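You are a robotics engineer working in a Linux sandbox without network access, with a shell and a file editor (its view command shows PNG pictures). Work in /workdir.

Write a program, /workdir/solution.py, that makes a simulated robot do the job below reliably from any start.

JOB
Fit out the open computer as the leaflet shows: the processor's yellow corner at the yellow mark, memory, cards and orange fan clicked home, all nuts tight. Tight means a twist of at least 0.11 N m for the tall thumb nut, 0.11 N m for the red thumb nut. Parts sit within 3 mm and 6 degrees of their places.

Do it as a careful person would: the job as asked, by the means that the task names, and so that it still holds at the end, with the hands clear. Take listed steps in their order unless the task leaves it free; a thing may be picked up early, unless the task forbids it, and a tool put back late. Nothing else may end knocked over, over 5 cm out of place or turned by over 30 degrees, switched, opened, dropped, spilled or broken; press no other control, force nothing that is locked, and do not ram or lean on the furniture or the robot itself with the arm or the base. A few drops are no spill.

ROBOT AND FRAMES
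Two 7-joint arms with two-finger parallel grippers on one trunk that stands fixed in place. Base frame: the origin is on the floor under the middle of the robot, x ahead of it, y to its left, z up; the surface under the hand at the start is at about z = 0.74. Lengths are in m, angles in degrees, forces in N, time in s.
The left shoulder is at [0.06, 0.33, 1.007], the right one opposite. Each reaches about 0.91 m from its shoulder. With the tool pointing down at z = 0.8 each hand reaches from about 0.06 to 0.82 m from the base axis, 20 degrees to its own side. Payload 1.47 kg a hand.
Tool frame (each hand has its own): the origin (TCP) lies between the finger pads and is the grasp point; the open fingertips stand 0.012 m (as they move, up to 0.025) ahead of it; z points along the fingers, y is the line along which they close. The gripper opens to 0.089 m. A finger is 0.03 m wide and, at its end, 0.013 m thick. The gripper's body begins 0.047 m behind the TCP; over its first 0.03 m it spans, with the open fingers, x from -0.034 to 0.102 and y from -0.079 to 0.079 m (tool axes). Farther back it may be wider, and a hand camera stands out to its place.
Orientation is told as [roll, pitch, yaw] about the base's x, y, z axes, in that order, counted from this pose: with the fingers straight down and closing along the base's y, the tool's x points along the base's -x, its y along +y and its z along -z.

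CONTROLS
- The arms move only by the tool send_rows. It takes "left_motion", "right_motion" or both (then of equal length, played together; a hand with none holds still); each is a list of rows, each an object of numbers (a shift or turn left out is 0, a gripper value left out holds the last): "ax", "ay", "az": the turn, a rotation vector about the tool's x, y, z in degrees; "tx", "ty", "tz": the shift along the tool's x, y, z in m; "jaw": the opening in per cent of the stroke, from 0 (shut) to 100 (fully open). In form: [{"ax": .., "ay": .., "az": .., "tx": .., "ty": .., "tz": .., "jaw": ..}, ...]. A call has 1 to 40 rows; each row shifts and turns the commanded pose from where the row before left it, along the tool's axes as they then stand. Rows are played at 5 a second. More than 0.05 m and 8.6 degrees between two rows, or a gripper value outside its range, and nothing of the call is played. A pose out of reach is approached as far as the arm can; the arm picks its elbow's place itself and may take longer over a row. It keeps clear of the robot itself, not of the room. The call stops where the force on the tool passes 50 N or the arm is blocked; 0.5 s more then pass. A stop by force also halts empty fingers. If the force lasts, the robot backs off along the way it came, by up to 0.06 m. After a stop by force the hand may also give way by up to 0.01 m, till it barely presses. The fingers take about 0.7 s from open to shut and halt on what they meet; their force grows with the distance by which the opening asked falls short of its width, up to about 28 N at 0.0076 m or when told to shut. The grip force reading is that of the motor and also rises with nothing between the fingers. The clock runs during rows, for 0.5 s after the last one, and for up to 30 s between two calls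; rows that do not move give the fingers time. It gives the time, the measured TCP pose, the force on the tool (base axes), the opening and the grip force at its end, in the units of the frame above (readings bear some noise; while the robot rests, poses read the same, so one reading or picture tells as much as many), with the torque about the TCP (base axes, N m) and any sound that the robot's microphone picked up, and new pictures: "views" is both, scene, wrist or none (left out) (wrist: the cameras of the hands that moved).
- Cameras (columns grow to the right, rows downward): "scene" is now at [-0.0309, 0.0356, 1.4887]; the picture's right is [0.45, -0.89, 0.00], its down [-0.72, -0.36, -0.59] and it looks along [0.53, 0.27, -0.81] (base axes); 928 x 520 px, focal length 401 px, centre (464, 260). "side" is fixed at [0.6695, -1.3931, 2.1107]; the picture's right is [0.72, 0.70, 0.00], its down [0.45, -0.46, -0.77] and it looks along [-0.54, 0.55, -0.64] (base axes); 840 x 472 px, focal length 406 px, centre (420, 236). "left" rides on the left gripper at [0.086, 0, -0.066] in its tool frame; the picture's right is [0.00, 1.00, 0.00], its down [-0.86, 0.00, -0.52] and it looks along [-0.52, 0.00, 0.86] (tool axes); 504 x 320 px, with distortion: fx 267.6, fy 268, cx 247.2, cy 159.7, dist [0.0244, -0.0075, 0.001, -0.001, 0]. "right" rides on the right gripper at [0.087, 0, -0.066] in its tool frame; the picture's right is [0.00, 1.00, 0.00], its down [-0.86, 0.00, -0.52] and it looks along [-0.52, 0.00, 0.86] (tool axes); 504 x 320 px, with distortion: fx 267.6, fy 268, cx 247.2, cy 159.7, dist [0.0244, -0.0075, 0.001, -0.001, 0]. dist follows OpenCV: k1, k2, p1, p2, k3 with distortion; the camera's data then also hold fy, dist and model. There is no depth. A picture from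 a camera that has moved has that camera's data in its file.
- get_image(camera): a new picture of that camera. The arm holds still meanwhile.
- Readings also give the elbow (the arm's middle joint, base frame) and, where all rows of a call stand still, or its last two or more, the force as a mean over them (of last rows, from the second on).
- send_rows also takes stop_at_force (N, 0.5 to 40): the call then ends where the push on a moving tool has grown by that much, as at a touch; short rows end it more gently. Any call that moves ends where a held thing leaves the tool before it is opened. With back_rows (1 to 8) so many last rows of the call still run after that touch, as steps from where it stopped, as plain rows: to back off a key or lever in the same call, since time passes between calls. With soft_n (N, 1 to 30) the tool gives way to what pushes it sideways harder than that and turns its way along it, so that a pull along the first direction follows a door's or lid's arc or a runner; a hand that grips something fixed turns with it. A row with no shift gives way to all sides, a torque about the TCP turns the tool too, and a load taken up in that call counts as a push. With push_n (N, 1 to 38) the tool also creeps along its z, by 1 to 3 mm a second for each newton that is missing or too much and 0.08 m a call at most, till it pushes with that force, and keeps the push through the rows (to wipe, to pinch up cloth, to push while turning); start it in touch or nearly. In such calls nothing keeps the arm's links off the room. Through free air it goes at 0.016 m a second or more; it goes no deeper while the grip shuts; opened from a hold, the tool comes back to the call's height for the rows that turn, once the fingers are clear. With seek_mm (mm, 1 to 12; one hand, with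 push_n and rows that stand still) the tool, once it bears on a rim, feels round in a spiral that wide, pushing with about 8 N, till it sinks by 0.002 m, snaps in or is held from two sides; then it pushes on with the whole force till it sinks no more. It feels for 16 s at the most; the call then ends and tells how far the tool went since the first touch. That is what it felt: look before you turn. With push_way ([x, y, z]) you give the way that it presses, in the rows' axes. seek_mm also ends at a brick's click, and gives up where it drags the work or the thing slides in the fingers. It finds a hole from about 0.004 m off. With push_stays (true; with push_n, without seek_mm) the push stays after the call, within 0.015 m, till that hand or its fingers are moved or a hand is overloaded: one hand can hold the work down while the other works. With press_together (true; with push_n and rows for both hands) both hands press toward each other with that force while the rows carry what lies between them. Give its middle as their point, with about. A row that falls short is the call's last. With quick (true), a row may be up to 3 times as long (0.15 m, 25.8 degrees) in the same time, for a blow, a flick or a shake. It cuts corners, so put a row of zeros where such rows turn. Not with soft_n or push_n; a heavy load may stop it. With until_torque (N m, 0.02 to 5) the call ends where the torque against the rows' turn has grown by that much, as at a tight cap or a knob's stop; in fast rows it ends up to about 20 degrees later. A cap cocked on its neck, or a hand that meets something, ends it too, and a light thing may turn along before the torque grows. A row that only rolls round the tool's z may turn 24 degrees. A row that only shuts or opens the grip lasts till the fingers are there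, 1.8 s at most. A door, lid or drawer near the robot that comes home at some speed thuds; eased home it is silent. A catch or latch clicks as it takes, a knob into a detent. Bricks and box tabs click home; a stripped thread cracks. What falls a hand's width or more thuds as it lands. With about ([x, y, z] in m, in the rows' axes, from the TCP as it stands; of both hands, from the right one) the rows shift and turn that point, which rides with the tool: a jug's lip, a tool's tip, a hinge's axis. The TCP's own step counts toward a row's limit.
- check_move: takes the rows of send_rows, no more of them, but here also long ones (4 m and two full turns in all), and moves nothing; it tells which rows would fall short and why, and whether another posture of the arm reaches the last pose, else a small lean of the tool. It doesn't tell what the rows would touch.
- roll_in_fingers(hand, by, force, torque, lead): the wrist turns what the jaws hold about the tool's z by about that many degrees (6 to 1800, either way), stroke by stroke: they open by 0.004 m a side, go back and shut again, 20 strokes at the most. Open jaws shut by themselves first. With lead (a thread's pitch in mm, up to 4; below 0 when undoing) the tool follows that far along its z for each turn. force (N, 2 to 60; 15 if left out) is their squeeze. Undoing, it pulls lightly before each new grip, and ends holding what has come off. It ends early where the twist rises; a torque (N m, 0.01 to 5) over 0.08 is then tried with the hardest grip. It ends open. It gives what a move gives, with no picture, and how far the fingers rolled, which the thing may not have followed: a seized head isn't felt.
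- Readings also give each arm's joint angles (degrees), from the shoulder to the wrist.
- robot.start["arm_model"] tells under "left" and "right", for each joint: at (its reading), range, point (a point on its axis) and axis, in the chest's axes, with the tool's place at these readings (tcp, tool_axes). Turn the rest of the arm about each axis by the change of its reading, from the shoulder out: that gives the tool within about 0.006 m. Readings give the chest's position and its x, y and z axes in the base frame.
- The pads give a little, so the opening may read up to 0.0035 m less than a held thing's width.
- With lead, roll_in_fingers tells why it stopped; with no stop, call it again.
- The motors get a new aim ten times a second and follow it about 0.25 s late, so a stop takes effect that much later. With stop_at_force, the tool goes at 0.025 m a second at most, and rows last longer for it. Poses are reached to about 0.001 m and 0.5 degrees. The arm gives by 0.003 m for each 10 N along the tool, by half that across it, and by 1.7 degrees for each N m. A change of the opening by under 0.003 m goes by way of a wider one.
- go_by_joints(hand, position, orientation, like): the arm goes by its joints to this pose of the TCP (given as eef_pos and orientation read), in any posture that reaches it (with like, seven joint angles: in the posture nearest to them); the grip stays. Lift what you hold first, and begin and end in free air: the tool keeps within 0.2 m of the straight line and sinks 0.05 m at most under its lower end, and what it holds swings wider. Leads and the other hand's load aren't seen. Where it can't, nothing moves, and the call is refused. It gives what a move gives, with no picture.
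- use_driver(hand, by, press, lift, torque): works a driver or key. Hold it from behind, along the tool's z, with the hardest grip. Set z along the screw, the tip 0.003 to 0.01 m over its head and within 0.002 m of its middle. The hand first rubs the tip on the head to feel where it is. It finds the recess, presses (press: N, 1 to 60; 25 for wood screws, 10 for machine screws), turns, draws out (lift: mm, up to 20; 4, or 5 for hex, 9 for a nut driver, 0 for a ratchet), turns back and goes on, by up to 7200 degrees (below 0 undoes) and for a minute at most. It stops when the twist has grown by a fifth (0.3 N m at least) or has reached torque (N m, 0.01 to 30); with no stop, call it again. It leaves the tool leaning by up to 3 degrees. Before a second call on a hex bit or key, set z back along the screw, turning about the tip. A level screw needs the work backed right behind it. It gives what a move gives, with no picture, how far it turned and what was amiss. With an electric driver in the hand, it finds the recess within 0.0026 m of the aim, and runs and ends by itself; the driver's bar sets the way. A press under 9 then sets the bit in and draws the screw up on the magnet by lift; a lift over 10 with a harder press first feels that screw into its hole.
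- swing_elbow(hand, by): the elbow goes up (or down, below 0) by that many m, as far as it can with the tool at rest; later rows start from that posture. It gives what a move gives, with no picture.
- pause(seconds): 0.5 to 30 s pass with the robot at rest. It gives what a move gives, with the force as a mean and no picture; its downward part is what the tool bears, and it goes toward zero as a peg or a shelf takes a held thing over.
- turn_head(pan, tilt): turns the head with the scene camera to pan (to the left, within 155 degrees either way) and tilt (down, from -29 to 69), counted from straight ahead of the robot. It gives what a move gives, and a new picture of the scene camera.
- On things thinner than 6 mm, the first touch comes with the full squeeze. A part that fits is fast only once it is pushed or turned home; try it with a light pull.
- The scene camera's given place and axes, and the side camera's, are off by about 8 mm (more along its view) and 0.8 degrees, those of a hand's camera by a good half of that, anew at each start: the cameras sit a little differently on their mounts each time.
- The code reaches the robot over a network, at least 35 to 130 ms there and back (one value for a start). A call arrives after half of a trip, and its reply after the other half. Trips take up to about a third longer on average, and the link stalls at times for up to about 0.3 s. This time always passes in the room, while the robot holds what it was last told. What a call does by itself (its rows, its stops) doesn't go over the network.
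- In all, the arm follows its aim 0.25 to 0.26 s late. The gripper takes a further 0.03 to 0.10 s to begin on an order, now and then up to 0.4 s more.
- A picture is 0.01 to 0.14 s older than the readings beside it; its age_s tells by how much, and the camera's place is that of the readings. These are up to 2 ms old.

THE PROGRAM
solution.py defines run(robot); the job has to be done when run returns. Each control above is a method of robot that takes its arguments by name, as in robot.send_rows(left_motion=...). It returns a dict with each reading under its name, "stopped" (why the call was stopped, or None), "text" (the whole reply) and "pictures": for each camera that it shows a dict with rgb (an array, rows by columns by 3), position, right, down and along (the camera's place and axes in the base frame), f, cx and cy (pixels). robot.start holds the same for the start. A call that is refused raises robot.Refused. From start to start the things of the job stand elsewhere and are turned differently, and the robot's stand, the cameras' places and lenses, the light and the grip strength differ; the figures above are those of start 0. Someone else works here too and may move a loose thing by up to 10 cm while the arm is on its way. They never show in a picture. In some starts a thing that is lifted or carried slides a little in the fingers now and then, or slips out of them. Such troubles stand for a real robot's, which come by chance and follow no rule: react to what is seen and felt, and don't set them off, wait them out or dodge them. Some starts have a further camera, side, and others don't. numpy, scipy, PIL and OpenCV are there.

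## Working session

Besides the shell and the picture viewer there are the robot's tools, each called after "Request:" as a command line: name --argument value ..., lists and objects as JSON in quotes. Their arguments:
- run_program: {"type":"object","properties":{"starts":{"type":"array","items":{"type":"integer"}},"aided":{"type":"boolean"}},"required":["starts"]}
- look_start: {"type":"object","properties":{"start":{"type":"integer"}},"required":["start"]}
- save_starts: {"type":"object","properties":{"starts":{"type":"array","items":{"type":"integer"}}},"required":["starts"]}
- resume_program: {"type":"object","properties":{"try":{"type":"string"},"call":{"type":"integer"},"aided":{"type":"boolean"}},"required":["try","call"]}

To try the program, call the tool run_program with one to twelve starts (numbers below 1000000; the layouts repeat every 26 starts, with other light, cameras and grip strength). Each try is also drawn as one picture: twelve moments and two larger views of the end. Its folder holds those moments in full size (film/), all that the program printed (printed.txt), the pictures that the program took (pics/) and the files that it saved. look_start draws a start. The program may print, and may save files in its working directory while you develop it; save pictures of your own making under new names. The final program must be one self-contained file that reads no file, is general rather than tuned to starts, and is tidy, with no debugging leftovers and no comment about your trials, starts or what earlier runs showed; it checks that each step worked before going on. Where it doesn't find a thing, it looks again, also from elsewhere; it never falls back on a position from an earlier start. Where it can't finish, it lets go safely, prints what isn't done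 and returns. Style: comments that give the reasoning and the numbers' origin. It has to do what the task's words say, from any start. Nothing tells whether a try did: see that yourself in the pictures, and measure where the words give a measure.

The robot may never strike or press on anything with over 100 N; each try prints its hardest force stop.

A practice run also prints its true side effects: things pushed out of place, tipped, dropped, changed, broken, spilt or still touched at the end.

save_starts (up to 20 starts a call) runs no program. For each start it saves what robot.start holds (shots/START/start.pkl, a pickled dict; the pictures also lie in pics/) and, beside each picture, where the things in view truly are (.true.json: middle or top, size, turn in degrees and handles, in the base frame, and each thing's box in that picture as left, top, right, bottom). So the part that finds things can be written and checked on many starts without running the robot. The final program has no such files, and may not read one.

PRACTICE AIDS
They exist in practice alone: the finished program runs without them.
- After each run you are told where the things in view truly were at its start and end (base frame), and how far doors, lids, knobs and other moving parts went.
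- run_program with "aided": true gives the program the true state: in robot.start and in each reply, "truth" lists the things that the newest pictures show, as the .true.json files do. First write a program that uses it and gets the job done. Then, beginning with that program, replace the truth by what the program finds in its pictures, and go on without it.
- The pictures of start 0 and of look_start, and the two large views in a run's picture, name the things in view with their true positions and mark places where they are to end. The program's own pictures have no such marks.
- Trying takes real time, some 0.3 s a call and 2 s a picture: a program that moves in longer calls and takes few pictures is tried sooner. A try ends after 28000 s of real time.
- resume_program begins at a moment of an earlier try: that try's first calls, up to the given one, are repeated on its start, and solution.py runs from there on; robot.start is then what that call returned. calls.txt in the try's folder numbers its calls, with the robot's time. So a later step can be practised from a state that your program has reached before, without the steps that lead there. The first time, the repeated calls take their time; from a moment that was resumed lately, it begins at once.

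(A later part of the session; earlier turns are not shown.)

```bash
cd /workdir && cat src/40_search.py src/62_eyes.py
```

```text
class Canvas:
    """A view at half size, painted over with the known things, to tell what is not yet explained."""

    def __init__(self, view, things):
        self.view = view
        self.pixels, colours = view.grid(2)
        self.shape = tuple((view.size[::-1] + 1) // 2)
        self.codes = colour_codes(colours * view.gain)
        solids, owner = view.scene([t for t in things if t.T is not None])
        self.depth, hit, shade = view.render(self.pixels, solids)
        self.depth[np.append(owner, -1)[hit] == owner[-1]] = 0  # nothing counts where a gripper is
        self.now = np.maximum(LIKE[self.codes, np.where(hit < 0, PRINT, shade)], 0).astype(np.float32)

    def paint(self, thing, keep=False):
        """Over the pixels that the thing covers: what they gain, their likelihood and their number."""
        solids = thing.model.solids.at(inverse(self.view.camera) @ thing.place(self.view.tools))
        corners = self.view.project(solids.corners().reshape(-1, 3))
        low, high = np.clip([corners.min(0) / 2, corners.max(0) / 2 + 1], 0, self.shape[::-1]).astype(int)
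        at = np.add.outer(np.arange(low[1], high[1]) * self.shape[1], np.arange(low[0], high[0])).ravel()
        depth, hit, shade = self.view.render(self.pixels[at], solids)
        shows = (hit >= 0) & (depth < self.depth[at] + 0.5)
        at, like = at[shows], LIKE[self.codes[at[shows]], shade[shows]].astype(np.float32)
        gain = np.sum(np.maximum(like - self.now[at], -3))
        if keep:
            self.depth[at], self.now[at] = depth[shows], np.maximum(like, 0)
        return gain, like.sum(), len(at)

    def gains(self, shades, blur):
        """For each of the shades, a blurred picture of what it would gain at each pixel."""
        gains = np.maximum(LIKE[self.codes[:, None], shades].T - self.now, -0.8 / blur) * (self.depth > 0)
        return np.array([cv2.GaussianBlur(g.reshape(self.shape), (0, 0), blur).ravel() for g in gains])

    def index(self, points):
        """The pixel of each point (camera's frame), and whether the point shows there."""
        pixels = self.view.project(points)
        at = ((pixels[..., 1] + 1).astype(int) >> 1) * self.shape[1] + ((pixels[..., 0] + 1).astype(int) >> 1)
        shows = self.view.inside(pixels, 1) & (points[..., 2] > 20)
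        at *= shows
        return at, shows & (points[..., 2] < self.depth[at] + 6)


def votes(canvases, shades, points):
    """For each point, the mean gain of the best of the shades over the views that show it."""
    total, count = np.zeros((2, len(points)))
    for canvas in canvases:
        at, shows = canvas.index(apply(inverse(canvas.view.camera), points))
        total += canvas.gains(shades, 1).max(0)[at] * shows
        count += shows
    return total / (count + 0.7)


def floor_grid(x, y, step=8):
    return np.stack(np.meshgrid(np.arange(*x, step), np.arange(*y, step), [TABLE], indexing='ij'), -1)[:, :, 0]


def find_table(views):
    """The table as the rectangle that holds the most of its colour."""
    grid = floor_grid((150, 1100), (-350, 1000))
    blank = Thing(Model('blank', [box(ANY, (150, 1100), (-350, 1000), (0, TABLE))], 1), np.eye(4))
    vote = votes([Canvas(v, [blank]) for v in views], [CLOTH], grid.reshape(-1, 3)).reshape(grid.shape[:2])
    worth = np.where(vote > 0.7, 1, -0.1)
    spans = [slice(None)] * 2
    for axis in (1, 0, 1, 0):
        spans[axis] = slice(None)
        total = np.append(0, np.cumsum(worth[tuple(spans)].sum(1 - axis)))
        end = np.argmax(total - np.minimum.accumulate(total))
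        spans[axis] = slice(total[:end + 1].argmin(), end)
    top = grid[tuple(spans)]
    x, y = np.array([top[0, 0, :2] - 4, top[-1, -1, :2] + 4]).T
    return Thing(Model('table', [box(CLOTH, x, y, (TABLE - 25, TABLE))], 1), np.eye(4))


def lowest(model, T):
    """Height of the model's lowest point."""
    solids = model.solids
    up = (T[..., None, 2:3, :3] @ solids.T[:, :3, :3])[..., 0, :] * solids.half
    down = np.where(solids.kind == ROD, norm(up[..., :2]) + np.abs(up[..., 2]), np.abs(up).sum(-1))
    return (T[..., 2, :3] @ solids.T[:, :3, 3].T - down).min(-1) + T[..., 2, 3]


SIDES_UP = pose(turn=[0 * X, 180 * X, 90 * X, -90 * X, 90 * Y, -90 * Y])


def guesses(model, canvases, x, y, count):
    """Random poses, most of them at rest, about the places that have the model's paints."""
    grid = floor_grid(x, y)
    heights = np.array([4, 18, 36, 56])
    points = grid.reshape(-1, 3) + heights[:, None, None] * Z
    vote = votes(canvases, model.shades, points.reshape(-1, 3)).reshape(-1, *grid.shape[:2]).max(0)
    vote = cv2.GaussianBlur(np.clip(vote, 0, 0.8), (0, 0), 0.3 + model.radius / 40)
    chance = (vote.ravel() + 1e-6) ** 4
    turn = np.tile(np.eye(4), (count, 1, 1))
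    lift = np.zeros(count)
    if model.loose:
        turn[:count // 2] = SIDES_UP[RANDOM.integers(6, size=count // 2)]
        turn[:count // 5, :3, :3] = Rotation.random(count // 5, RANDOM).as_matrix()
        lift = RANDOM.choice([0, 0, 0, 6, 12, 12, 20, 30], count)
    T = spin(Z, RANDOM.uniform(-model.yaw, model.yaw, count)) @ turn
    spots = grid.reshape(-1, 3)[RANDOM.choice(len(chance), count, p=chance / chance.sum())]
    return shifted(T, spots + RANDOM.uniform(-4, 4, (count, 3)) * (1, 1, 0) + np.outer(lift - lowest(model, T), Z))


def rough_worth(model, poses, canvases, maps, share):
    """What each pose would gain, by a share of the model's skin points, and how well it is seen."""
    count = int(len(model.skin) * share)
    skin, normal = model.skin[:count].astype(np.float32), model.normal[:count].astype(np.float32)
    shade = np.searchsorted(model.shades, model.paint[:count]) + (poses[:, 2, :3] @ normal.T < 0.55)
    total, weight = np.zeros((2, len(poses)))
    for canvas, gains in zip(canvases, maps):
        T = (inverse(canvas.view.camera) @ poses).astype(np.float32)
        some = np.flatnonzero(canvas.view.may_show(T[:, :3, 3], model.radius))
        T = T[some]
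        at, shows = canvas.index(apply(T, skin))
        eye = inverse(T)[:, :3, 3]
        facing = np.maximum(eye @ normal.T - np.sum(skin * normal, 1), 0) / norm(eye)[:, None]
        total[some] += np.sum(gains[shade[some], at] * shows * facing, 1) * 300 / norm(eye)
        weight[some] += 300 / norm(eye) * shows.mean(1)
    sunk = np.maximum(TABLE - 3 - lowest(model, poses), 0)
    return total * np.exp(-sunk / 10), np.sqrt(weight + 1)


def gap_of(thing, others):
    """How far the thing floats above all others or, below 0, is sunk in one; the rack has slots for that."""
    gaps = [(clearance(thing.model.solids, thing.T, t.model.solids.at(t.T))[0], t.model is RACK)
            for t in others if t is not thing and t.T is not None and t.hand is None]
    return min(max(gap, 0) if slotted else gap for gap, slotted in gaps)


def worth(thing, canvases, others):
    """The exact gain of the thing, tempered by how well it is seen and by how it is borne."""
    gain, _, pixels = np.array([c.paint(thing) for c in canvases]).T
    far = np.array([norm(c.view.camera[:3, 3] - thing.T[:3, 3]) for c in canvases])
    seen = np.sum(300 / far * np.minimum(3 * pixels * far ** 2 / (np.max(pixels * far ** 2) + 1), 1))
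    return max(np.sum(gain * far), 1) / np.sqrt(seen + 1) * np.interp(gap_of(thing, others), (-15, -5, 3, 8), (0.3, 1, 1, 0.7))


def likeness(thing, canvases):
    """How well the pixels that the thing would cover have its colours, and are better for it."""
    gain, like, pixels = np.sum([c.paint(thing) for c in canvases], 0)
    return gain / (pixels + 20)


def facing(thing, views, most=6):
    """The views that show the most of the thing from the nearest."""
    shown = []
    for view in views:
        points = apply(inverse(view.camera) @ thing.place(view.tools), thing.model.skin[:40])
        points = points[(points[:, 2] > 20) & view.inside(view.project(points))]
        free = cast(points / points[:, 2:], view.grippers.at(inverse(view.camera)))[0] > points[:, 2]
        shown.append(np.sum(free / norm(points)))
    return [views[i] for i in np.argsort(shown)[::-1][:most] if shown[i] > 0]


def search(model, canvases, others, x, y, seeds=()):
    """The best place for one more thing of this model within the ranges x and y.

    Random guesses and the seeds climb uphill, ever fewer and in ever finer steps.
    Returns the thing, its likeness and its share of edges met.
    """
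    T = np.vstack([guesses(model, canvases, x, y, 3000), np.reshape(seeds, (-1, 4, 4))])
    step = np.array([1, 1, 0.6, 1, 1, 1] if model.loose else [1, 1, 0, 0, 0, 1])
    step = step * np.repeat([2 + model.radius / 15, 3 + 200 / model.radius], 3)
    for keep, rounds, blur, share, size in ((120, 4, 1.7, 0.3, 1), (24, 7, 1.1, 0.6, 0.6), (10, 10, 0.6, 1, 0.3)):
        maps = [c.gains(model.shades, blur) for c in canvases]
        T = distinct(model, T[np.argsort(-np.divide(*rough_worth(model, T, canvases, maps, share)))], keep)
        if keep < 100:
            T = np.vstack([T, (T[:2, None] @ model.lookalikes[1:4]).reshape(-1, 4, 4)])
        for _ in range(rounds):
            steps = RANDOM.normal(size=(len(T), 8, 6)) * step * size * (RANDOM.random((len(T), 8, 6)) < 0.5)
            steps[:, 0] = 0
            tries = nudged(T[:, None], steps)
            value = rough_worth(model, tries.reshape(-1, 4, 4), canvases, maps, share)[0]
            T = tries[np.arange(len(T)), value.reshape(len(T), -1).argmax(1)]
    return polish(model, T, canvases, others)


def polish(model, poses, canvases, others):
    """Fit the best few of the poses, then the lookalikes of the winner, by their edges."""
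    views = [c.view for c in canvases]

    def best(poses, count):
        return sorted((Thing(model, T) for T in poses), key=lambda t: -worth(t, canvases, others))[:count]

    def fitted(few):
        met = [refit(thing, views, others) for thing in few]
        return max(zip(few, met), key=lambda pair: worth(pair[0], canvases, others) * (pair[1] + 0.1))

    thing, met = fitted(best(poses, 3))
    if met > 0.15:
        thing, met = fitted(best(thing.T @ model.lookalikes, 2) + [Thing(model, at_rest(thing, upright=True))])
    return thing, likeness(thing, canvases), met


def distinct(model, poses, count):
    """The first of the poses, leaving out those that all but repeat an earlier one."""
    poses = poses[:5 * count]
    marks = apply(poses, model.skin[:4]).reshape(-1, 12)
    poses = poses[~np.tril(norm(marks[:, None] - marks) < 6, -1).any(1)]
    crowd = np.tril(norm(poses[:, None, :3, 3] - poses[:, :3, 3]) < model.radius, -1).sum(1)
    return poses[np.argsort(crowd > count // 4, kind='stable')[:count]]


def levelled(thing, upright=False):
    """The level pose that is nearest to the thing's own."""
    axis = np.abs(thing.T[2, :3]).argmax()
    up = thing.T[:3, 2] if upright else thing.T[:3, axis] * np.sign(thing.T[2, axis])
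    return nudged(thing.T, np.append(0 * Z, unit(np.cross(up, Z)) * angle(up, Z)))


def at_rest(thing, upright=False):
    T = levelled(thing, upright)
    return shifted(T, (TABLE - lowest(thing.model, T)) * Z)


def stray(thing, T):
    """How far the corners of the thing are from where the pose would have them."""
    return norm(apply(thing.T, thing.model.corners) - apply(T, thing.model.corners)).max()


def freedom(thing):
    """How a thing may move in a fit: one that nearly rests on the table, or is nearly level, is set so."""
    for T, most, spread in ((at_rest(thing), 2.5 if thing.model.loose else np.inf, LEVEL), (levelled(thing), 1.0, PLUMB)):
        if stray(thing, T) < most:
            thing.T = T
            return spread
    return LOOSE


def refit(thing, views, others, reaches=(6, 4, 3, 2)):
    """Fit one thing by its edges."""
    views = facing(thing, views)
    if thing.model.loose:
        fit([thing], views, others, reaches=reaches)
        reaches = (2,)
    return fit([thing], views, others, [freedom(thing)], reaches)[0]
# --------------------------------------------------------------------- looking
# How far a thing may be from where it is thought to be, in mm and degrees.
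STILL = np.array([4, 4, 0.2, 0.3, 0.3, 4])  # measured before, and not touched since
HELD = np.array([3, 0.3, 3, 1, 5, 1])  # in the tool's axes: the pads fix all but two slides and a swing
SEATED = np.array([2, 2, 2, 3, 3, 3])
DRIFT = np.array([1.5, 1.5, 0.01, 0.002, 0.002, 0.5])  # the case stands loose and creeps as parts go in
SLIDES = np.array([(x, 0, z, 0, swing, 0) for x, z, swing in (
    (0, 5, 0), (0, 10, 0), (6, 0, 0), (-6, 0, 0), (0, 2, 10), (0, 2, -10))], float)


def upright(thing):
    """Of the poses in which a part looks alike, the one with z most nearly up; a lying nut gets a level y."""
    if thing.model not in KINDS:
        return thing.T
    kind = KINDS[thing.model]
    T = max(thing.T @ kind.twins, key=lambda T: T[2, 2])
    return T @ spin(Z, np.degrees(np.arctan2(T[2, 1], T[2, 0]))) if kind.round and abs(T[2, 2]) < 0.99 else T


class Eyes:
    """Takes pictures with the hand cameras and keeps the bench's things up to date by them."""

    def __init__(self, bench):
        self.bench = bench

    def look(self, hand):
        picture = hand.picture()
        tools = {h: h.tool for h in self.bench.hands}
        tools[hand] = camera_pose(picture) @ inverse(hand.nominal)
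        robot = Solids.join([part for h, T in tools.items() for part in (
            fingers(h.width).at(T), PALM.at(T), h.arm.solids(h.joints))] + [CAMERA.at(tools[self.bench.other(hand)])])
        robot.half = robot.half + 1
        view = View(picture, hand, tools, robot, hand.mount)
        view.gain = hand.gain
        return view

    def look_at(self, hand, spots, distance):
        """One view of each spot, from directions that differ and that nothing blocks."""
        turns, scales = np.tile(VIEW_TURNS, (3, 1, 1)), np.repeat([1, 1.25, 1.6], len(VIEW_TURNS))
        sight = (turns @ hand.mount)[:, :3, :3] @ unit(Z - 0.15 * Y)  # the fingers hide the picture's foot
        fixed, views = self.bench.obstacles(), []
        for spot in spots:
            tools = shifted(turns, spot - (distance * scales)[:, None] * sight - turns[:, :3, :3] @ hand.mount[:3, 3])
            joints, strain = hand.arm.postures(tools)
            cost = (strain + np.abs(joints - hand.joints).max(2) / 150).min(1) + 3 * scales
            cost[clearance(hand.body(), tools, Solids.join([CLUTTER, fixed])) < 15] = np.inf
            cost += 2 * (clearance(box(ANY, 1, 1, 1), pose(spot - 30 * sight), fixed, -200 * sight) < 0)
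            for view in views:
                toward = view.camera[:3, 3] - spot
                apart = norm(unit(toward) + sight) + norm(view.camera[:3, 0] - (tools @ hand.mount)[:, :3, 0]) / 4
                cost += 3 * np.exp(-(apart / 0.6) ** 2) * (norm(toward) < 1.5 * distance)
            for k in np.argsort(cost)[:min(np.isfinite(cost).sum(), 4)]:
                try:
                    self.bench.travel(hand, tools[k])
                except Mishap:
                    continue
                views.append(self.look(hand))
                break
        return views

    def cover(self, hand):
        """Views of all the table, row by row; each shows about 560 x 360 mm of it."""
        xs, ys = (np.linspace(a + 80, b - 80, n) for (a, b), n in ((self.bench.x, 3), (self.bench.y, 6)))
        return self.look_at(hand, [np.array([x, y, TABLE]) for k, y in enumerate(ys) for x in xs[::(-1) ** k]], 290)

    def identify(self, views, wanted, near=None):
        """Search the views for those of the things that are lost, all over the table or `near` a spot.

        The clearest finds are taken first, and the pixels that they explain count no more.
        """
        bench = self.bench
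        x, y = (bench.x + (-30, 30), bench.y + (-30, 30)) if near is None else near[:2, None] + (-170, 170)
        canvases = [Canvas(view, bench.known) for view in views]
        for least, floating in ((0.55, 8), (0.42, 8), (0.3, 25)):
            for thing in [t for t in wanted if t.T is None and t.seat is None]:
                model, seeds = thing.model, [] if thing.last is None else [*thing.last @ spin(Z, (0, 180))]
                if model in RACK_SLOTS and bench.rack.T is not None:
                    seeds += [slot for T in bench.rack.T @ spin(Z, (0, 180)) for slot in T @ RACK_SLOTS[model]]
                found, like, met = search(model, canvases, bench.known, x, y, seeds)
                if like > 0.3 and met > least and -10 < gap_of(found, bench.known) < floating if model.loose else met > least / 2:
                    thing.T = upright(found)
                    thing.sure = not model.loose or met > 0.6 and thing.T[2, 2] > 0.9995 and model.radius > 30
                    for canvas in canvases:
                        canvas.paint(thing, keep=True)

    def survey(self):
        """Find the table, the case and everything else, and calibrate the cameras on them."""
        bench, hand = self.bench, self.bench.left
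        views = []
        for goal in OVERVIEW:
            bench.travel(hand, goal)
            views.append(self.look(hand))
        hand.gain[:] = balance(views)
        bench.set_table(find_table(views))
        # Until the leaflet is found, the hands keep off the back of the table, where it leans.
        room, bench.room = bench.room, Solids.join([bench.room, box(ANY, (bench.x[0] + 430, FAR), FAR, TABLE + 310)])
        views += self.cover(hand)
        self.identify(views, [bench.case])
        if bench.case.T is None:
            raise Mishap('the case is nowhere to be seen')
        close = self.look_at(hand, apply(bench.case.T, np.array([(-90, 40, 0), (-90, -60, 0), (60, -60, 0), (60, 60, 0)])), 260)
        fit([bench.case], views[:3] + close, bench.known, [LEVEL], (16, 12, 8, 5), calibrate=True)
        fit([bench.case], views + close, bench.known, [LEVEL], (6, 4, 3, 2), shaky=True, calibrate=True)
        self.identify(views, bench.things)
        self.settle_rack(views)
        things = bench.known[1:]
        fit(things, views + close, bench.known, [freedom(t) for t in things], (3, 2), shaky=True, calibrate=True)
        if any(t.model is LEAFLET for t in things):
            bench.room = room
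        # The right camera is calibrated on what the left one has measured.
        corner = min(apply(bench.case.T, CASE.corners * (0.7, 0.7, 0)), key=lambda p: norm(p - bench.right.arm.shoulder))
        views = self.look_at(bench.right, corner + np.array([0 * X, 120 * X, 60 * X - 50 * Y, 150 * (X - Y), -150 * Y]), 280)
        bench.right.gain[:] = balance(views)
        things = [t for t in things if t.model is not LEAFLET]
        fit(things, views, bench.known, [STILL / 20] * len(things), (12, 8, 5, 3, 2), shaky=True, calibrate=True)

    def settle_rack(self, views):
        """The rack shows best once the parts in it are explained; their slots tell which way it is turned."""
        bench, rack = self.bench, self.bench.rack
        if rack.T is not None:
            rack.lose()
        self.identify(views, [rack])
        if rack.T is not None:
            rack.T = max(rack.T @ spin(Z, (0, 180)), key=lambda T: sum(
                norm((T @ RACK_SLOTS[t.model] - t.T)[:, :3, 3]).min() < 20 for t in bench.known if t.model in RACK_SLOTS))
            refit(rack, views, bench.known)

    def review(self, views):
        """Mark as lost the loose things whose colours are plainly missing where they should show."""
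        bench = self.bench
        canvases = [Canvas(view, bench.known) for view in views]
        for thing in bench.known:
            if thing.model.loose and not thing.hand and thing.seat is None:
                _, like, pixels = np.sum([c.paint(thing) for c in canvases], 0)
                if like < -0.5 * pixels - 100:
                    thing.lose()

    def inspect(self, hand, thing):
        """Measure a thing closely from three sides; if it is not there, search round about, then everywhere."""
        bench = self.bench
        if thing.T is not None:
            views = self.look_at(hand, [thing.T[:3, 3]] * 3, 230)
            thing.lose()
            found, like, met = polish(thing.model, thing.last[None], [Canvas(v, bench.known) for v in views], bench.known)
            if met > 0.45 and like > 0.3:
                thing.T = upright(found)
            else:
                self.identify(views, [thing], thing.last[:3, 3])
            thing.sure = thing.T is not None
        if thing.T is None and thing.last is not None:
            spot = np.append(thing.last[:2, 3], TABLE + 20)
            views = self.look_at(hand, spot + 40 * np.array([X, Y, -X, -Y]), 300)
            self.review(views)
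            self.identify(views, bench.things, spot)
        if thing.T is None:
            views = self.cover(hand)
            self.review(views)
            self.identify(views, bench.things)
        if thing.T is None:
            raise Mishap(f'the {thing.model.name} is nowhere to be seen')

    def locate(self, thing, views, spread=STILL):
        """Measure anew a thing that should be where it was."""
        if thing.hand:
            return self.locate_held(thing, views)
        first = thing.T
        if fit([thing], views, self.bench.known, [spread], (8, 5, 3, 2), shaky=True)[0] < 0.3:
            thing.T, thing.sure = first, False
            raise Mishap(f'the {thing.model.name} is not where it was')
        if thing is self.bench.case:
            self.bench.carry_seated()

    def locate_held(self, thing, views):
        """A held thing whose edges are not where they should be has slid: try it in other places."""
        first, found = thing.T, []
        for slide in np.vstack([0 * HELD, SLIDES]):
            thing.T = nudged(first, slide)
            met = fit([thing], views, self.bench.known, [HELD], (12, 8, 5, 3, 2), shaky=True)[0]
            found.append((met - 0.1 * slide.any(), thing.T))
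            if found[0][0] > 0.55:
                break
        met, T = max(found, key=lambda pair: pair[0])
        thing.T = T if met > 0.2 else first
```

```bash
cd /workdir && cat src/50_arms.py src/55_parts.py src/60_bench.py
```

```text
# ----------------------------------------------------------------------- arms
DOWN = np.diag([-1.0, 1, -1, 1])  # the tool at roll, pitch and yaw 0
STROKE = 89.0


class Mishap(Exception):
    """A step went otherwise than planned; the work loop looks again and plans anew."""


def tool_pose(position, angles):
    return pose(position, Rotation.from_euler('xyz', angles, degrees=True).as_rotvec(degrees=True)) @ DOWN


def camera_pose(picture):
    along = unit(np.array(picture['along']))
    return frame(along, unit(np.cross(along, picture['right'])), 1000 * np.array(picture['position']))


def gripper(width):
    return Solids.join([fingers(min(width, STROKE)), PALM, CAMERA])


def limb(start, end, radius):
    way = unit(end - start)
    across = unit(np.cross(way, np.eye(3)[np.abs(way).argmin()]))
    return rod(ANY, radius, 0, 0, (-radius, norm(end - start) + radius)).at(frame(way, across, start))


class Arm:
    """The kinematics of one arm, from the robot's own model of it."""

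    def __init__(self, start, name):
        model = start['arm_model'][name]
        chest = frame(*np.array(start['chest axes'])[[2, 1]], 1000 * np.array(start['chest position']))
        self.at, self.limits = np.array(model['at']), np.array(model['range']).T
        self.points = apply(chest, 1000 * np.array(model['point']))
        self.axes = unit(np.array(model['axis']) @ chest[:3, :3].T)
        self.first = chest @ frame(*np.array(model['tool_axes'])[[2, 1]], 1000 * np.array(model['tcp']))
        self.shoulder, elbow, wrist = self.points[[1, 3, 5]]
        self.roll_sign = np.sign(self.axes[6] @ self.first[:3, 2])
        forearm = self.axes[4] * np.sign(self.axes[4] @ (wrist - elbow))
        # Upper arm, forearm and wrist, each by the index of the last joint that moves it.
        self.limbs = {2: limb(self.shoulder, elbow, 60), 3: limb(wrist - 340 * forearm, wrist, 48),
                      5: limb(wrist, self.first[:3, 3] - 247 * self.first[:3, 2], 45)}

    def links(self, joints):
        """How each of the seven links is displaced at these joint angles."""
        steps = pose(self.points) @ pose(turn=(joints - self.at)[..., None] * self.axes) @ pose(-self.points)
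        return np.stack(list(itertools.accumulate(np.moveaxis(steps, -3, 0), np.matmul)), -3)

    def tool(self, joints):
        return self.links(joints)[..., 6, :, :] @ self.first

    def solids(self, joints):
        links = self.links(joints)
        return Solids.join([solid.at(links[k]) for k, solid in self.limbs.items()])

    def excess(self, tools):
        """How far the poses are out of reach, and the way from the shoulder to their wrists.

        The wrist lies 247 mm behind the TCP and 76 mm off the tool's axis.  The straight arm
        is 649 mm long; 635 leaves the elbow a little bent.
        """
        wrist = tools[..., :3, 3] - 247 * tools[..., :3, 2] - self.shoulder
        along = np.sum(wrist * tools[..., :3, 2], -1)
        return np.hypot(along, norm(np.cross(wrist, tools[..., :3, 2])) - 76) - 635, wrist

    def within_reach(self, tools):
        excess, wrist = self.excess(tools)
        return shifted(tools, -1.1 * np.maximum(excess, 0)[..., None] * unit(wrist * (1, 1, 0)))

    def postures(self, tools):
        """For each pose, joint angles with three places of the elbow, and their strain (inf: none).

        Five joints set the TCP and the tool's axis (damped least squares); the last one rolls it.
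        """
        excess, wrist = self.excess(tools)
        joints = np.tile([[-0.8 * swivel, 17, swivel, 92, 0, 69, 0] for swivel in (0, 25, -25)], (len(tools), 1, 1))
        joints[..., 0] += np.degrees(np.arctan2(wrist[:, 1:2], wrist[:, :1])) * np.sign(self.axes[0, 2])
        goal, free = tools[:, None], np.array([1, 1, 0, 1, 1, 1, 0])[:, None]
        for _ in range(18):
            links = self.links(joints)
            now = links[..., 6:, :, :] @ self.first
            axes = np.einsum('...kij,kj->...ki', links[..., :3, :3], self.axes)
            points = np.einsum('...kij,kj->...ki', links[..., :3, :3], self.points) + links[..., :3, 3]
            J = free * np.concatenate([np.cross(axes, now[..., :3, 3] - points), np.cross(axes, 250 * now[..., :3, 2])], -1)
            miss = goal - now[..., 0, :, :]
            miss = np.concatenate([miss[..., :3, 3], 250 * miss[..., :3, 2]], -1)
            step = np.degrees(np.linalg.solve(J @ np.swapaxes(J, -1, -2) + 100 * np.eye(7), J @ miss[..., None])[..., 0])
            joints += step / np.maximum(np.abs(step).max(-1, keepdims=True) / 30, 1)
        roll = inverse(self.tool(joints)) @ goal
        joints[..., 6] = self.roll_sign * np.degrees(np.arctan2(roll[..., 1, 0], roll[..., 0, 0]))
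        # Rows need some room in every joint, and a wrist that is neither straight nor folded up.
        valid = (norm(miss) < 3) & (np.abs(joints - self.limits.mean(0)) < np.ptp(self.limits, axis=0) / 2 - 12).all(-1)
        strain = (np.abs(joints[..., 2]) / 100 + np.interp(joints[..., 5], (-20, 5, 30, 115, 140), (9, 2, 0, 0, 9))
                  + np.interp(np.abs(joints[..., 4]), (70, 140), (0, 2)) + np.interp(excess, (-25, 0), (0, 0.7))[:, None])
        return joints, np.where(valid & (strain < 9), strain, np.inf)

    def course(self, *tools):
        """As postures, for the first of several stacks of poses that rows have to pass through."""
        joints, strain = (a.reshape(len(tools), -1, *a.shape[1:]) for a in self.postures(np.vstack(tools)))
        return joints[0], np.where(np.ptp(joints, axis=0).max(-1) < 100, strain.mean(0), np.inf)


class Hand:
    """One arm with its gripper and camera.  `readings` is shared by both hands."""

    def __init__(self, robot, name, readings):
        self.robot, self.name, self.readings = robot, name, readings
        self.arm = Arm(robot.start, name)
        self.aim = self.tool  # the commanded pose, from which rows count
        self.nominal = inverse(self.tool) @ camera_pose(robot.start['pictures'][name])
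        self.mount, self.gain = self.nominal.copy(), np.ones(3)
        self.load, self.held = None, 0.0

    @property
    def tool(self):
        return tool_pose(1000 * np.array(self.readings[self.name + '_eef_pos']), self.readings[self.name + '_orientation'])

    @property
    def joints(self):
        return np.array(self.readings[self.name + '_joint angles'])

    @property
    def width(self):
        return float(np.clip(1000 * self.readings[self.name + '_width'], 0, STROKE))

    def body(self):
        """The gripper and its load, in the tool's frame."""
        return Solids.join([gripper(self.width)] + ([self.load.model.solids.at(self.load.T)] if self.load else []))

    def heard(self, words):
        return words in self.readings['text']

    def hold(self, thing, T):
        self.load, self.held, thing.hand, thing.T, thing.seat = thing, self.width, self, T, None

    def let_go(self):
        thing, self.load = self.load, None
        thing.hand, thing.T = None, self.tool @ thing.T
        return thing

    def call(self, control, aim=None, **arguments):
        """Give an order that moves this hand, by plan to `aim`; returns whether it was stopped."""
        self.readings.update(getattr(self.robot, control)(**arguments))
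        stopped = bool(self.readings['stopped'])
        self.aim = self.tool if stopped or aim is None else aim
        if self.load and (self.heard('left the tool') or self.width < self.held / 2):
            thing = self.let_go()
            thing.lose()
            raise Mishap(f'the {thing.model.name} slipped out of the fingers')
        return stopped

    def send(self, rows, aim=None, **more):
        return self.call('send_rows', aim, **{self.name + '_motion': rows}, **more)

    def go(self, goal, joints):
        angles = Rotation.from_matrix((goal @ DOWN)[:3, :3]).as_euler('xyz', degrees=True)
        if self.call('go_by_joints', goal, hand=self.name, position=(goal[:3, 3] / 1000).tolist(),
                     orientation=angles.tolist(), like=joints.tolist()):
            raise Mishap('the arm was stopped on its way')

    def follow(self, path, **more):
        """Play rows through these poses; where the tool may give way, its aim is where it ends."""
        steps = inverse(np.vstack([self.aim[None], path[:-1]])) @ path
        rows = [dict(zip(('tx', 'ty', 'tz', 'ax', 'ay', 'az'), row))
                for row in np.hstack([steps[:, :3, 3] / 1000, turn_of(steps)]).tolist()]
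        return self.send(rows, None if 'push_n' in more else path[-1], **more)

    def slide(self, goal, touch=None, step=10, **more):
        """Go straight to the goal in rows of `step` mm; returns whether a push of `touch` N stopped it."""
        way = np.append(goal[:3, 3] - self.aim[:3, 3], turn_of(goal @ inverse(self.aim)))
        count = min(int(max(norm(way[:3]) / step, norm(way[3:]) / 6)) + 1, 40)
        path = self.arm.within_reach(nudged(self.aim, np.outer(np.arange(1, count + 1) / count, way)))
        return self.follow(path, **more, **({'stop_at_force': touch} if touch else {}))

    def jaw(self, width):
        self.send([{'jaw': float(min(100 * width / STROKE, 100))}], self.aim)

    def pushing(self, force, way=-Z):
        """The arguments for a call that keeps up this force in this direction (base axes)."""
        return dict(push_n=force, push_way=(way @ self.aim[:3, :3]).tolist())

    def picture(self):
        return self.robot.get_image(camera=self.name)['pictures'][self.name]
# ------------------------------------------------------------- handling parts
# A grip is the tool's pose in a part's frame.  One on a block under 7 mm high is `thin`:
# there the fingertips feel for what bears the part.
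GRIP = np.dtype([('T', float, (4, 4)), ('width', float), ('cost', float), ('thin', bool)])
PAD = np.array([(x, 0, z) for x in np.arange(-14, 15, 2) for z in np.arange(-29, 0, 2)])  # from the tip


def pinch(model, across, sides, x, y, z, depths=(9, 14, 22, 32), spins=(0,)):
    """Grips that close along `across` on this block of the model and come in from its `sides`."""
    block = box(ANY, x, y, z)
    half, middle = block.half[0], block.T[0, :3, 3]
    width, grips = 2 * half @ np.abs(across), []
    for side in sides:
        along = np.cross(across, side)
        deep, long = 2 * half @ np.abs(side), half @ np.abs(along)
        offsets = (0,) if long < 12 or deep < 5 else np.array([0, -1, 1]) * (8 if long < 28 else long - 16)
        for depth, lean, offset, sign in itertools.product(
                set(np.minimum(depths, deep - (1.5 if deep < 7 else 3))), np.radians(range(-60, 61, 15)), offsets, (1, -1)):
            tip = frame(along * np.sin(lean) - side * np.cos(lean), sign * across,
                        middle + side * (deep / 2 - depth + 14 * abs(np.sin(lean))))
            pad = apply(tip, PAD) - middle
            pad = pad[pad @ side < deep / 2]
            shift = along * (offset - np.mean(pad @ along))
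            area = 4 * np.sum(np.abs((pad + shift) @ along) < long)
            cost = 60 / np.sqrt(area) + abs(offset) / 50 + abs(lean) / 2  # a wide patch holds best
            grips.append((shifted(tip, shift) @ pose(-fingertip(width) * Z), width, cost, deep < 7))
    grips = np.array(grips, GRIP)
    grips = grips[clearance(gripper(width + 1), grips['T'], model.solids, -60 * grips['T'][:, :3, 2]) > 0.15]
    grips, count = np.tile(grips, len(spins)), len(grips)
    grips['T'] = spin(Z, np.repeat(spins, count)) @ grips['T']
    return grips


class Kind:
    """How one kind of part is handled.

    pinches  the arguments of pinch() for each block that can be gripped
    rests    its axes that may point up when it is put down on the table
    depth    how far it sinks into its place, in mm
    push     the force that seats it, in N; with `clicks`, until it clicks
    fall     from how far above its seat it may be let go, in mm
    lean     the most that the tool may lean while putting it in, in degrees
    turns    the turns about z under which it fits its place alike
    twins    other turns under which it looks and fits alike
    """

    def __init__(self, model, pinches, rests, depth, push=6, clicks=False, fall=1.5, lean=45, turns=(0, 180), twins=()):
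        self.grips = np.concatenate([pinch(model, *arguments) for arguments in pinches])
        self.grips['cost'] -= self.grips['cost'].min()
        self.depth, self.push, self.clicks, self.fall, self.lean = depth, push, clicks, fall, lean
        self.turns, self.twins = spin(Z, turns), pose(turn=[0 * Z, *twins])
        self.rests = np.array([inverse(frame(up, np.roll(up, 2))) for up in rests])
        self.rests[:, 2, 3] = TABLE - lowest(model, self.rests)
        self.round, self.pairs = len(turns) > 4, {}


AXES = (Z, -Z, X, -X, Y, -Y)
ABOUT_Y, ROUND = AXES[:4], range(0, 180, 30)
KINDS = {model: Kind(model, *arguments, **more) for model, arguments, more in (
    (PROCESSOR, ([(across, (Z, -Z), 19, 19, 2.25) for across in (X, Y)], (Z, -Z), 4),
     dict(push=3, fall=4, lean=0, turns=(0,))),
    (SINK, ([(across, (Z, -Z), 27, 27, (-11, 17.6), (14, 22)) for across in (X, Y)], (Z, -Z), 8.5), dict(lean=30)),
    (TALL_NUT, ([(Y, (Z, X, -X), 8.7, 8.7, (7, 23), (22,), ROUND)], (Z,), 6), dict(lean=0, turns=range(0, 360, 30))),
    (RED_NUT, ([(Y, (Z,), 10.5, 10.5, (-4.5, 9.5), (22,), ROUND), (Y, (-Z, X, -X), 10.5, 10.5, (-10, 9.5), (22,), ROUND)],
               (Z, -Z), 6), dict(lean=0, turns=range(0, 360, 30))),
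    (TOP_FAN, ([(across, (Z, -Z), 29.7, 29.7, 9.4, (14,)) for across in (X, Y)], AXES, 5),
     dict(push=15, clicks=True, lean=30, turns=(0, 90, 180, 270))),
    (MEMORY, ([(Y, ABOUT_Y, 66.2, 3.1, (-9, 16.5), (14, 20)), (Z, (Y, -Y), 66.2, 3.1, 16.5)], (Y, -Y), 4),
     dict(push=15, clicks=True, lean=30)),
    (NETWORK, ([(Y, (Z, -Z, X), (-1.9, 24), (-1.6, 6.4), (-2.4, 23.3), (14, 22)),
                (X, (-Y,), (-36.5, 24), (-1.6, 4.8), (-2.4, 23.3)), (X, (Y,), 36.5, (-4, 6.4), 24),
                (Z, (Y,), (2, 23.2), (-4, 6.4), (-32, 28))], (-Y,), 4), dict(push=15, clicks=True, turns=(0,))),
    (GRAPHICS, ([(Y, (Z, -Z, X), (-42, 52), (-8.4, 6.4), (-20, 24.6), (14, 22, 32)),
                 (Z, (-Y,), (-42, 52), (-8.3, 4.8), (-20, 24.6), (14,)),
                 (Z, (Y,), (-33.9, 49.1), (-6, 6.4), (-32, 27.7))], (Y, -Y), 4), dict(push=15, clicks=True, turns=(0,))),
    (CASE_FAN, ([(X, (Z, Y, -Y), 12.4, 29.5, 29.6, (14, 22, 32)), (Y, (Z, X, -X), 12.4, 29.5, 29.6, (14, 22))], AXES, 20),
     dict(fall=3, twins=(90 * X, 180 * X, -90 * X))),
    (DISK, ([(Y, ABOUT_Y, 50, 4.75, 35, (14, 22, 32)), (Z, (Y, -Y), 50, 4.75, 35)], (Y, -Y), 25), dict(fall=9)),
    (BAR, ([(X, (Z, -Z), 9, 60, 5.05), (Z, (X, -X), 9, 40, 5.05, (14,))], ABOUT_Y, 16), dict(fall=3, twins=(180 * X,))),
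    (SUPPLY, ([(Y, ABOUT_Y, 74.8, 20.05, 41, (22, 32, 42)), (Z, (Y, -Y), 74.8, 20.05, 41, (32,))], AXES, 17), dict(fall=3)))}

# The leaflet's steps: each part with the place of its middle in the case's frame.  Of the disks
# the middle one goes first, while there is still room for the fingers on both sides of it.
STEPS = [(model, pose(home)) for model, home in (
    (PROCESSOR, (*SOCKET, 17)), (SINK, (*SOCKET, 37)), (TALL_NUT, (-31, 7.6, 50)), (TALL_NUT, (-131, 7.6, 50)),
    (TOP_FAN, (*SOCKET, 60.5)), (MEMORY, (-1.7, 7.6, 31)), (MEMORY, (22.3, 7.6, 31)),
    (NETWORK, (-124.7, -118.4, 46)), (GRAPHICS, (-88.5, -74.3, 46)),
    (CASE_FAN, (121.3, -16.4, 37)), (CASE_FAN, (121.3, -92.9, 37)),
    (DISK, (94.3, 69.7, 42)), (DISK, (94.3, 45.7, 42)), (DISK, (94.3, 93.7, 42)), (BAR, (66.3, 69.7, 82)),
    (RED_NUT, (66.3, 21.5, 97)), (RED_NUT, (66.3, 117.9, 97)), (SUPPLY, (-80.8, 102, 48)))]
# ------------------------------------------------------------------ the bench
HIGH = TABLE + 120  # hands travel above this; the tallest things, the red nuts, end 107 mm up
APART = 140  # go_by_joints refuses to bring the two hands much closer than this
FAR = 3000
CLUTTER = box(ANY, FAR, FAR, (0, HIGH - 12))
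PARKED = {'left': tool_pose((350, 550, 1120), (0, 0, 90)), 'right': tool_pose((300, -350, 1150), (0, 0, 90))}
# Three poses from which the left camera takes in all of the table ahead of its shoulder.
OVERVIEW = [tool_pose((455, 275, 1100), (0, 0, 40)), tool_pose((485, 355, 1100), (0, 0, -40)),
            tool_pose((480, 300, 1110), (0, 20, 180))]
VIEW_TURNS = (spin(Z, range(0, 360, 30))[:, None]
              @ pose(turn=[-15 * Y, 0 * Y, 15 * Y, 30 * Y, 10 * Y + 20 * X, 10 * Y - 20 * X]) @ DOWN).reshape(-1, 4, 4)
# Joint steps that lift the tool and that draw it in, both without tilting it.
LIFT, TUCK = np.array([[0, -1, 0, 0, 0, 1, 0], [0, -1, 0, 1, 0, 0, 0]])


class Bench:
    """Both hands and all that is known of the table, with the ways to move among it."""

    def __init__(self, robot):
        readings = dict(robot.start)
        self.robot = robot
        self.hands = self.left, self.right = [Hand(robot, name, readings) for name in PARKED]
        self.case, self.rack = Thing(CASE), Thing(RACK)
        self.things = [self.case, self.rack] + [Thing(model) for model in (  # the large ones are sought first
            PEG_BOARD, LEAFLET, *sorted((model for model, _ in STEPS), key=lambda m: -m.area * len(m.skin)))]
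        self.room = Solids.join([box(ANY, FAR, FAR, (0, TABLE)),
                                 *(rod(ANY, 75, *hand.arm.shoulder[:2], (0, 900)) for hand in self.hands)])
        self.x = self.y = None  # the table's extent

    @property
    def known(self):
        return [t for t in self.things if t.T is not None]

    def other(self, hand):
        return self.hands[hand is self.left]

    def place(self, thing):
        return thing.place({hand: hand.tool for hand in self.hands})

    def carry_seated(self):
        for thing in self.things:
            if thing.seat is not None:
                thing.T = self.case.T @ thing.seat

    def obstacles(self, *but):
        return Solids.join([self.room] + [t.model.solids.at(t.T) for t in self.known if t not in but and not t.hand])

    def set_table(self, table):
        """Keep out of what stands round the table: walls, a cabinet and the next table's things."""
        self.things.insert(0, table)
        self.x, self.y = (x0, x1), (y0, y1) = np.array([table.model.corners.min(0), table.model.corners.max(0)]).T[:2]
        self.room = Solids.join([
            self.room, box(ANY, (x1, FAR), FAR, FAR), box(ANY, FAR, (y1 + 20, FAR), FAR),
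            box(ANY, (-FAR, x0 - 10), (450, FAR), TABLE + 160), box(ANY, FAR, (-FAR, y0 - 85), TABLE + 12),
            box(ANY, (x0 + 295, FAR), (-FAR, y0 - 45), TABLE + 65), box(ANY, (x0 + 315, FAR), (-FAR, y0 - 70), TABLE + 235)])

    def passable(self, hand, start, end, fixed):
        """Whether the arm gets from one posture to the other, clear of everything.

        go_by_joints would take another way if this one strayed by 200 mm or sank by 50 mm.
        """
        share = np.linspace(0, 1, int(np.abs(end - start).max() / 4) + 3)[:, None]
        links = hand.arm.links(start + share * (end - start))
        tools = links[:, 6] @ hand.arm.first
        path = tools[:, :3, 3]
        if (norm(path - path[0] - share * (path[-1] - path[0])).max() > 150 or path[:, 2].min() < path[[0, -1], 2].min() - 35
                or np.any((end < hand.arm.limits[0]) | (end > hand.arm.limits[1]))):
            return False
        gaps = np.min([clearance(hand.body(), tools, fixed), *(clearance(hand.arm.limbs[k], links[:, k], fixed) for k in (3, 5))], 0)
        return gaps.min() > min(8, gaps[0] - 1, gaps[-1] - 1) and gaps[-1] > 0

    def travel(self, hand, goal, *then, alone=True):
        """Take the hand through free air to the goal, in a posture from which rows reach the poses `then`.

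        If it works `alone`, the other hand is parked first.
        """
        other = self.other(hand)
        if alone:
            self.park(other)
        fixed = Solids.join([CLUTTER, self.obstacles(), other.body().at(other.tool), other.arm.solids(other.joints)])
        ends, strain = (a[0] for a in hand.arm.course(*(T[None] for T in (goal, *then))))
        strain = strain + np.abs(ends - hand.joints).max(1) / 200
        detours = [lift * LIFT + tuck * TUCK for tuck in (0, 20, 40) for lift in (0, 6, 14)]
        for end in ends[np.argsort(strain)[:np.isfinite(strain).sum()]]:
            for detour, shares in itertools.product(detours, ((), (0.5,), (0, 0.5, 1))):
                stops = [hand.joints + share * (end - hand.joints) + detour for share in shares]
                if all(self.passable(hand, a, b, fixed) for a, b in zip([hand.joints] + stops, stops + [end])):
                    try:
                        for stop in stops:
                            hand.go(hand.arm.tool(stop), stop)
                        return hand.go(goal, end)
                    except self.robot.Refused:
                        continue
        raise Mishap('there is no free way for the arm')

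    def park(self, hand):
        if norm(hand.tool[:3, 3] - PARKED[hand.name][:3, 3]) > 20:
            self.travel(hand, PARKED[hand.name], alone=False)

    def gate(self, hand, tool, way):
        """The pose along `way` from the tool pose at which the hand and its load are high enough to travel."""
        low = apply(tool, hand.body().corners().reshape(-1, 3))[:, 2].min()
        return hand.arm.within_reach(shifted(tool, way * max(HIGH + 4 - low, 0) / max(way[2], 0.4)))

    def rise(self, hand):
        """Up to travelling height: a load goes straight up, empty fingers back along their own axis."""
        beside = not hand.load and norm((hand.aim - self.other(hand).aim)[:3, 3]) < APART - 20
        gate = self.gate(hand, hand.aim @ pose(-APART * beside * Z), Z if hand.load else -hand.aim[:3, 2])
        if norm((gate - hand.aim)[:3, 3]) > 6 and hand.slide(gate, touch=16):
            raise Mishap('the hand caught on something as it rose')
```

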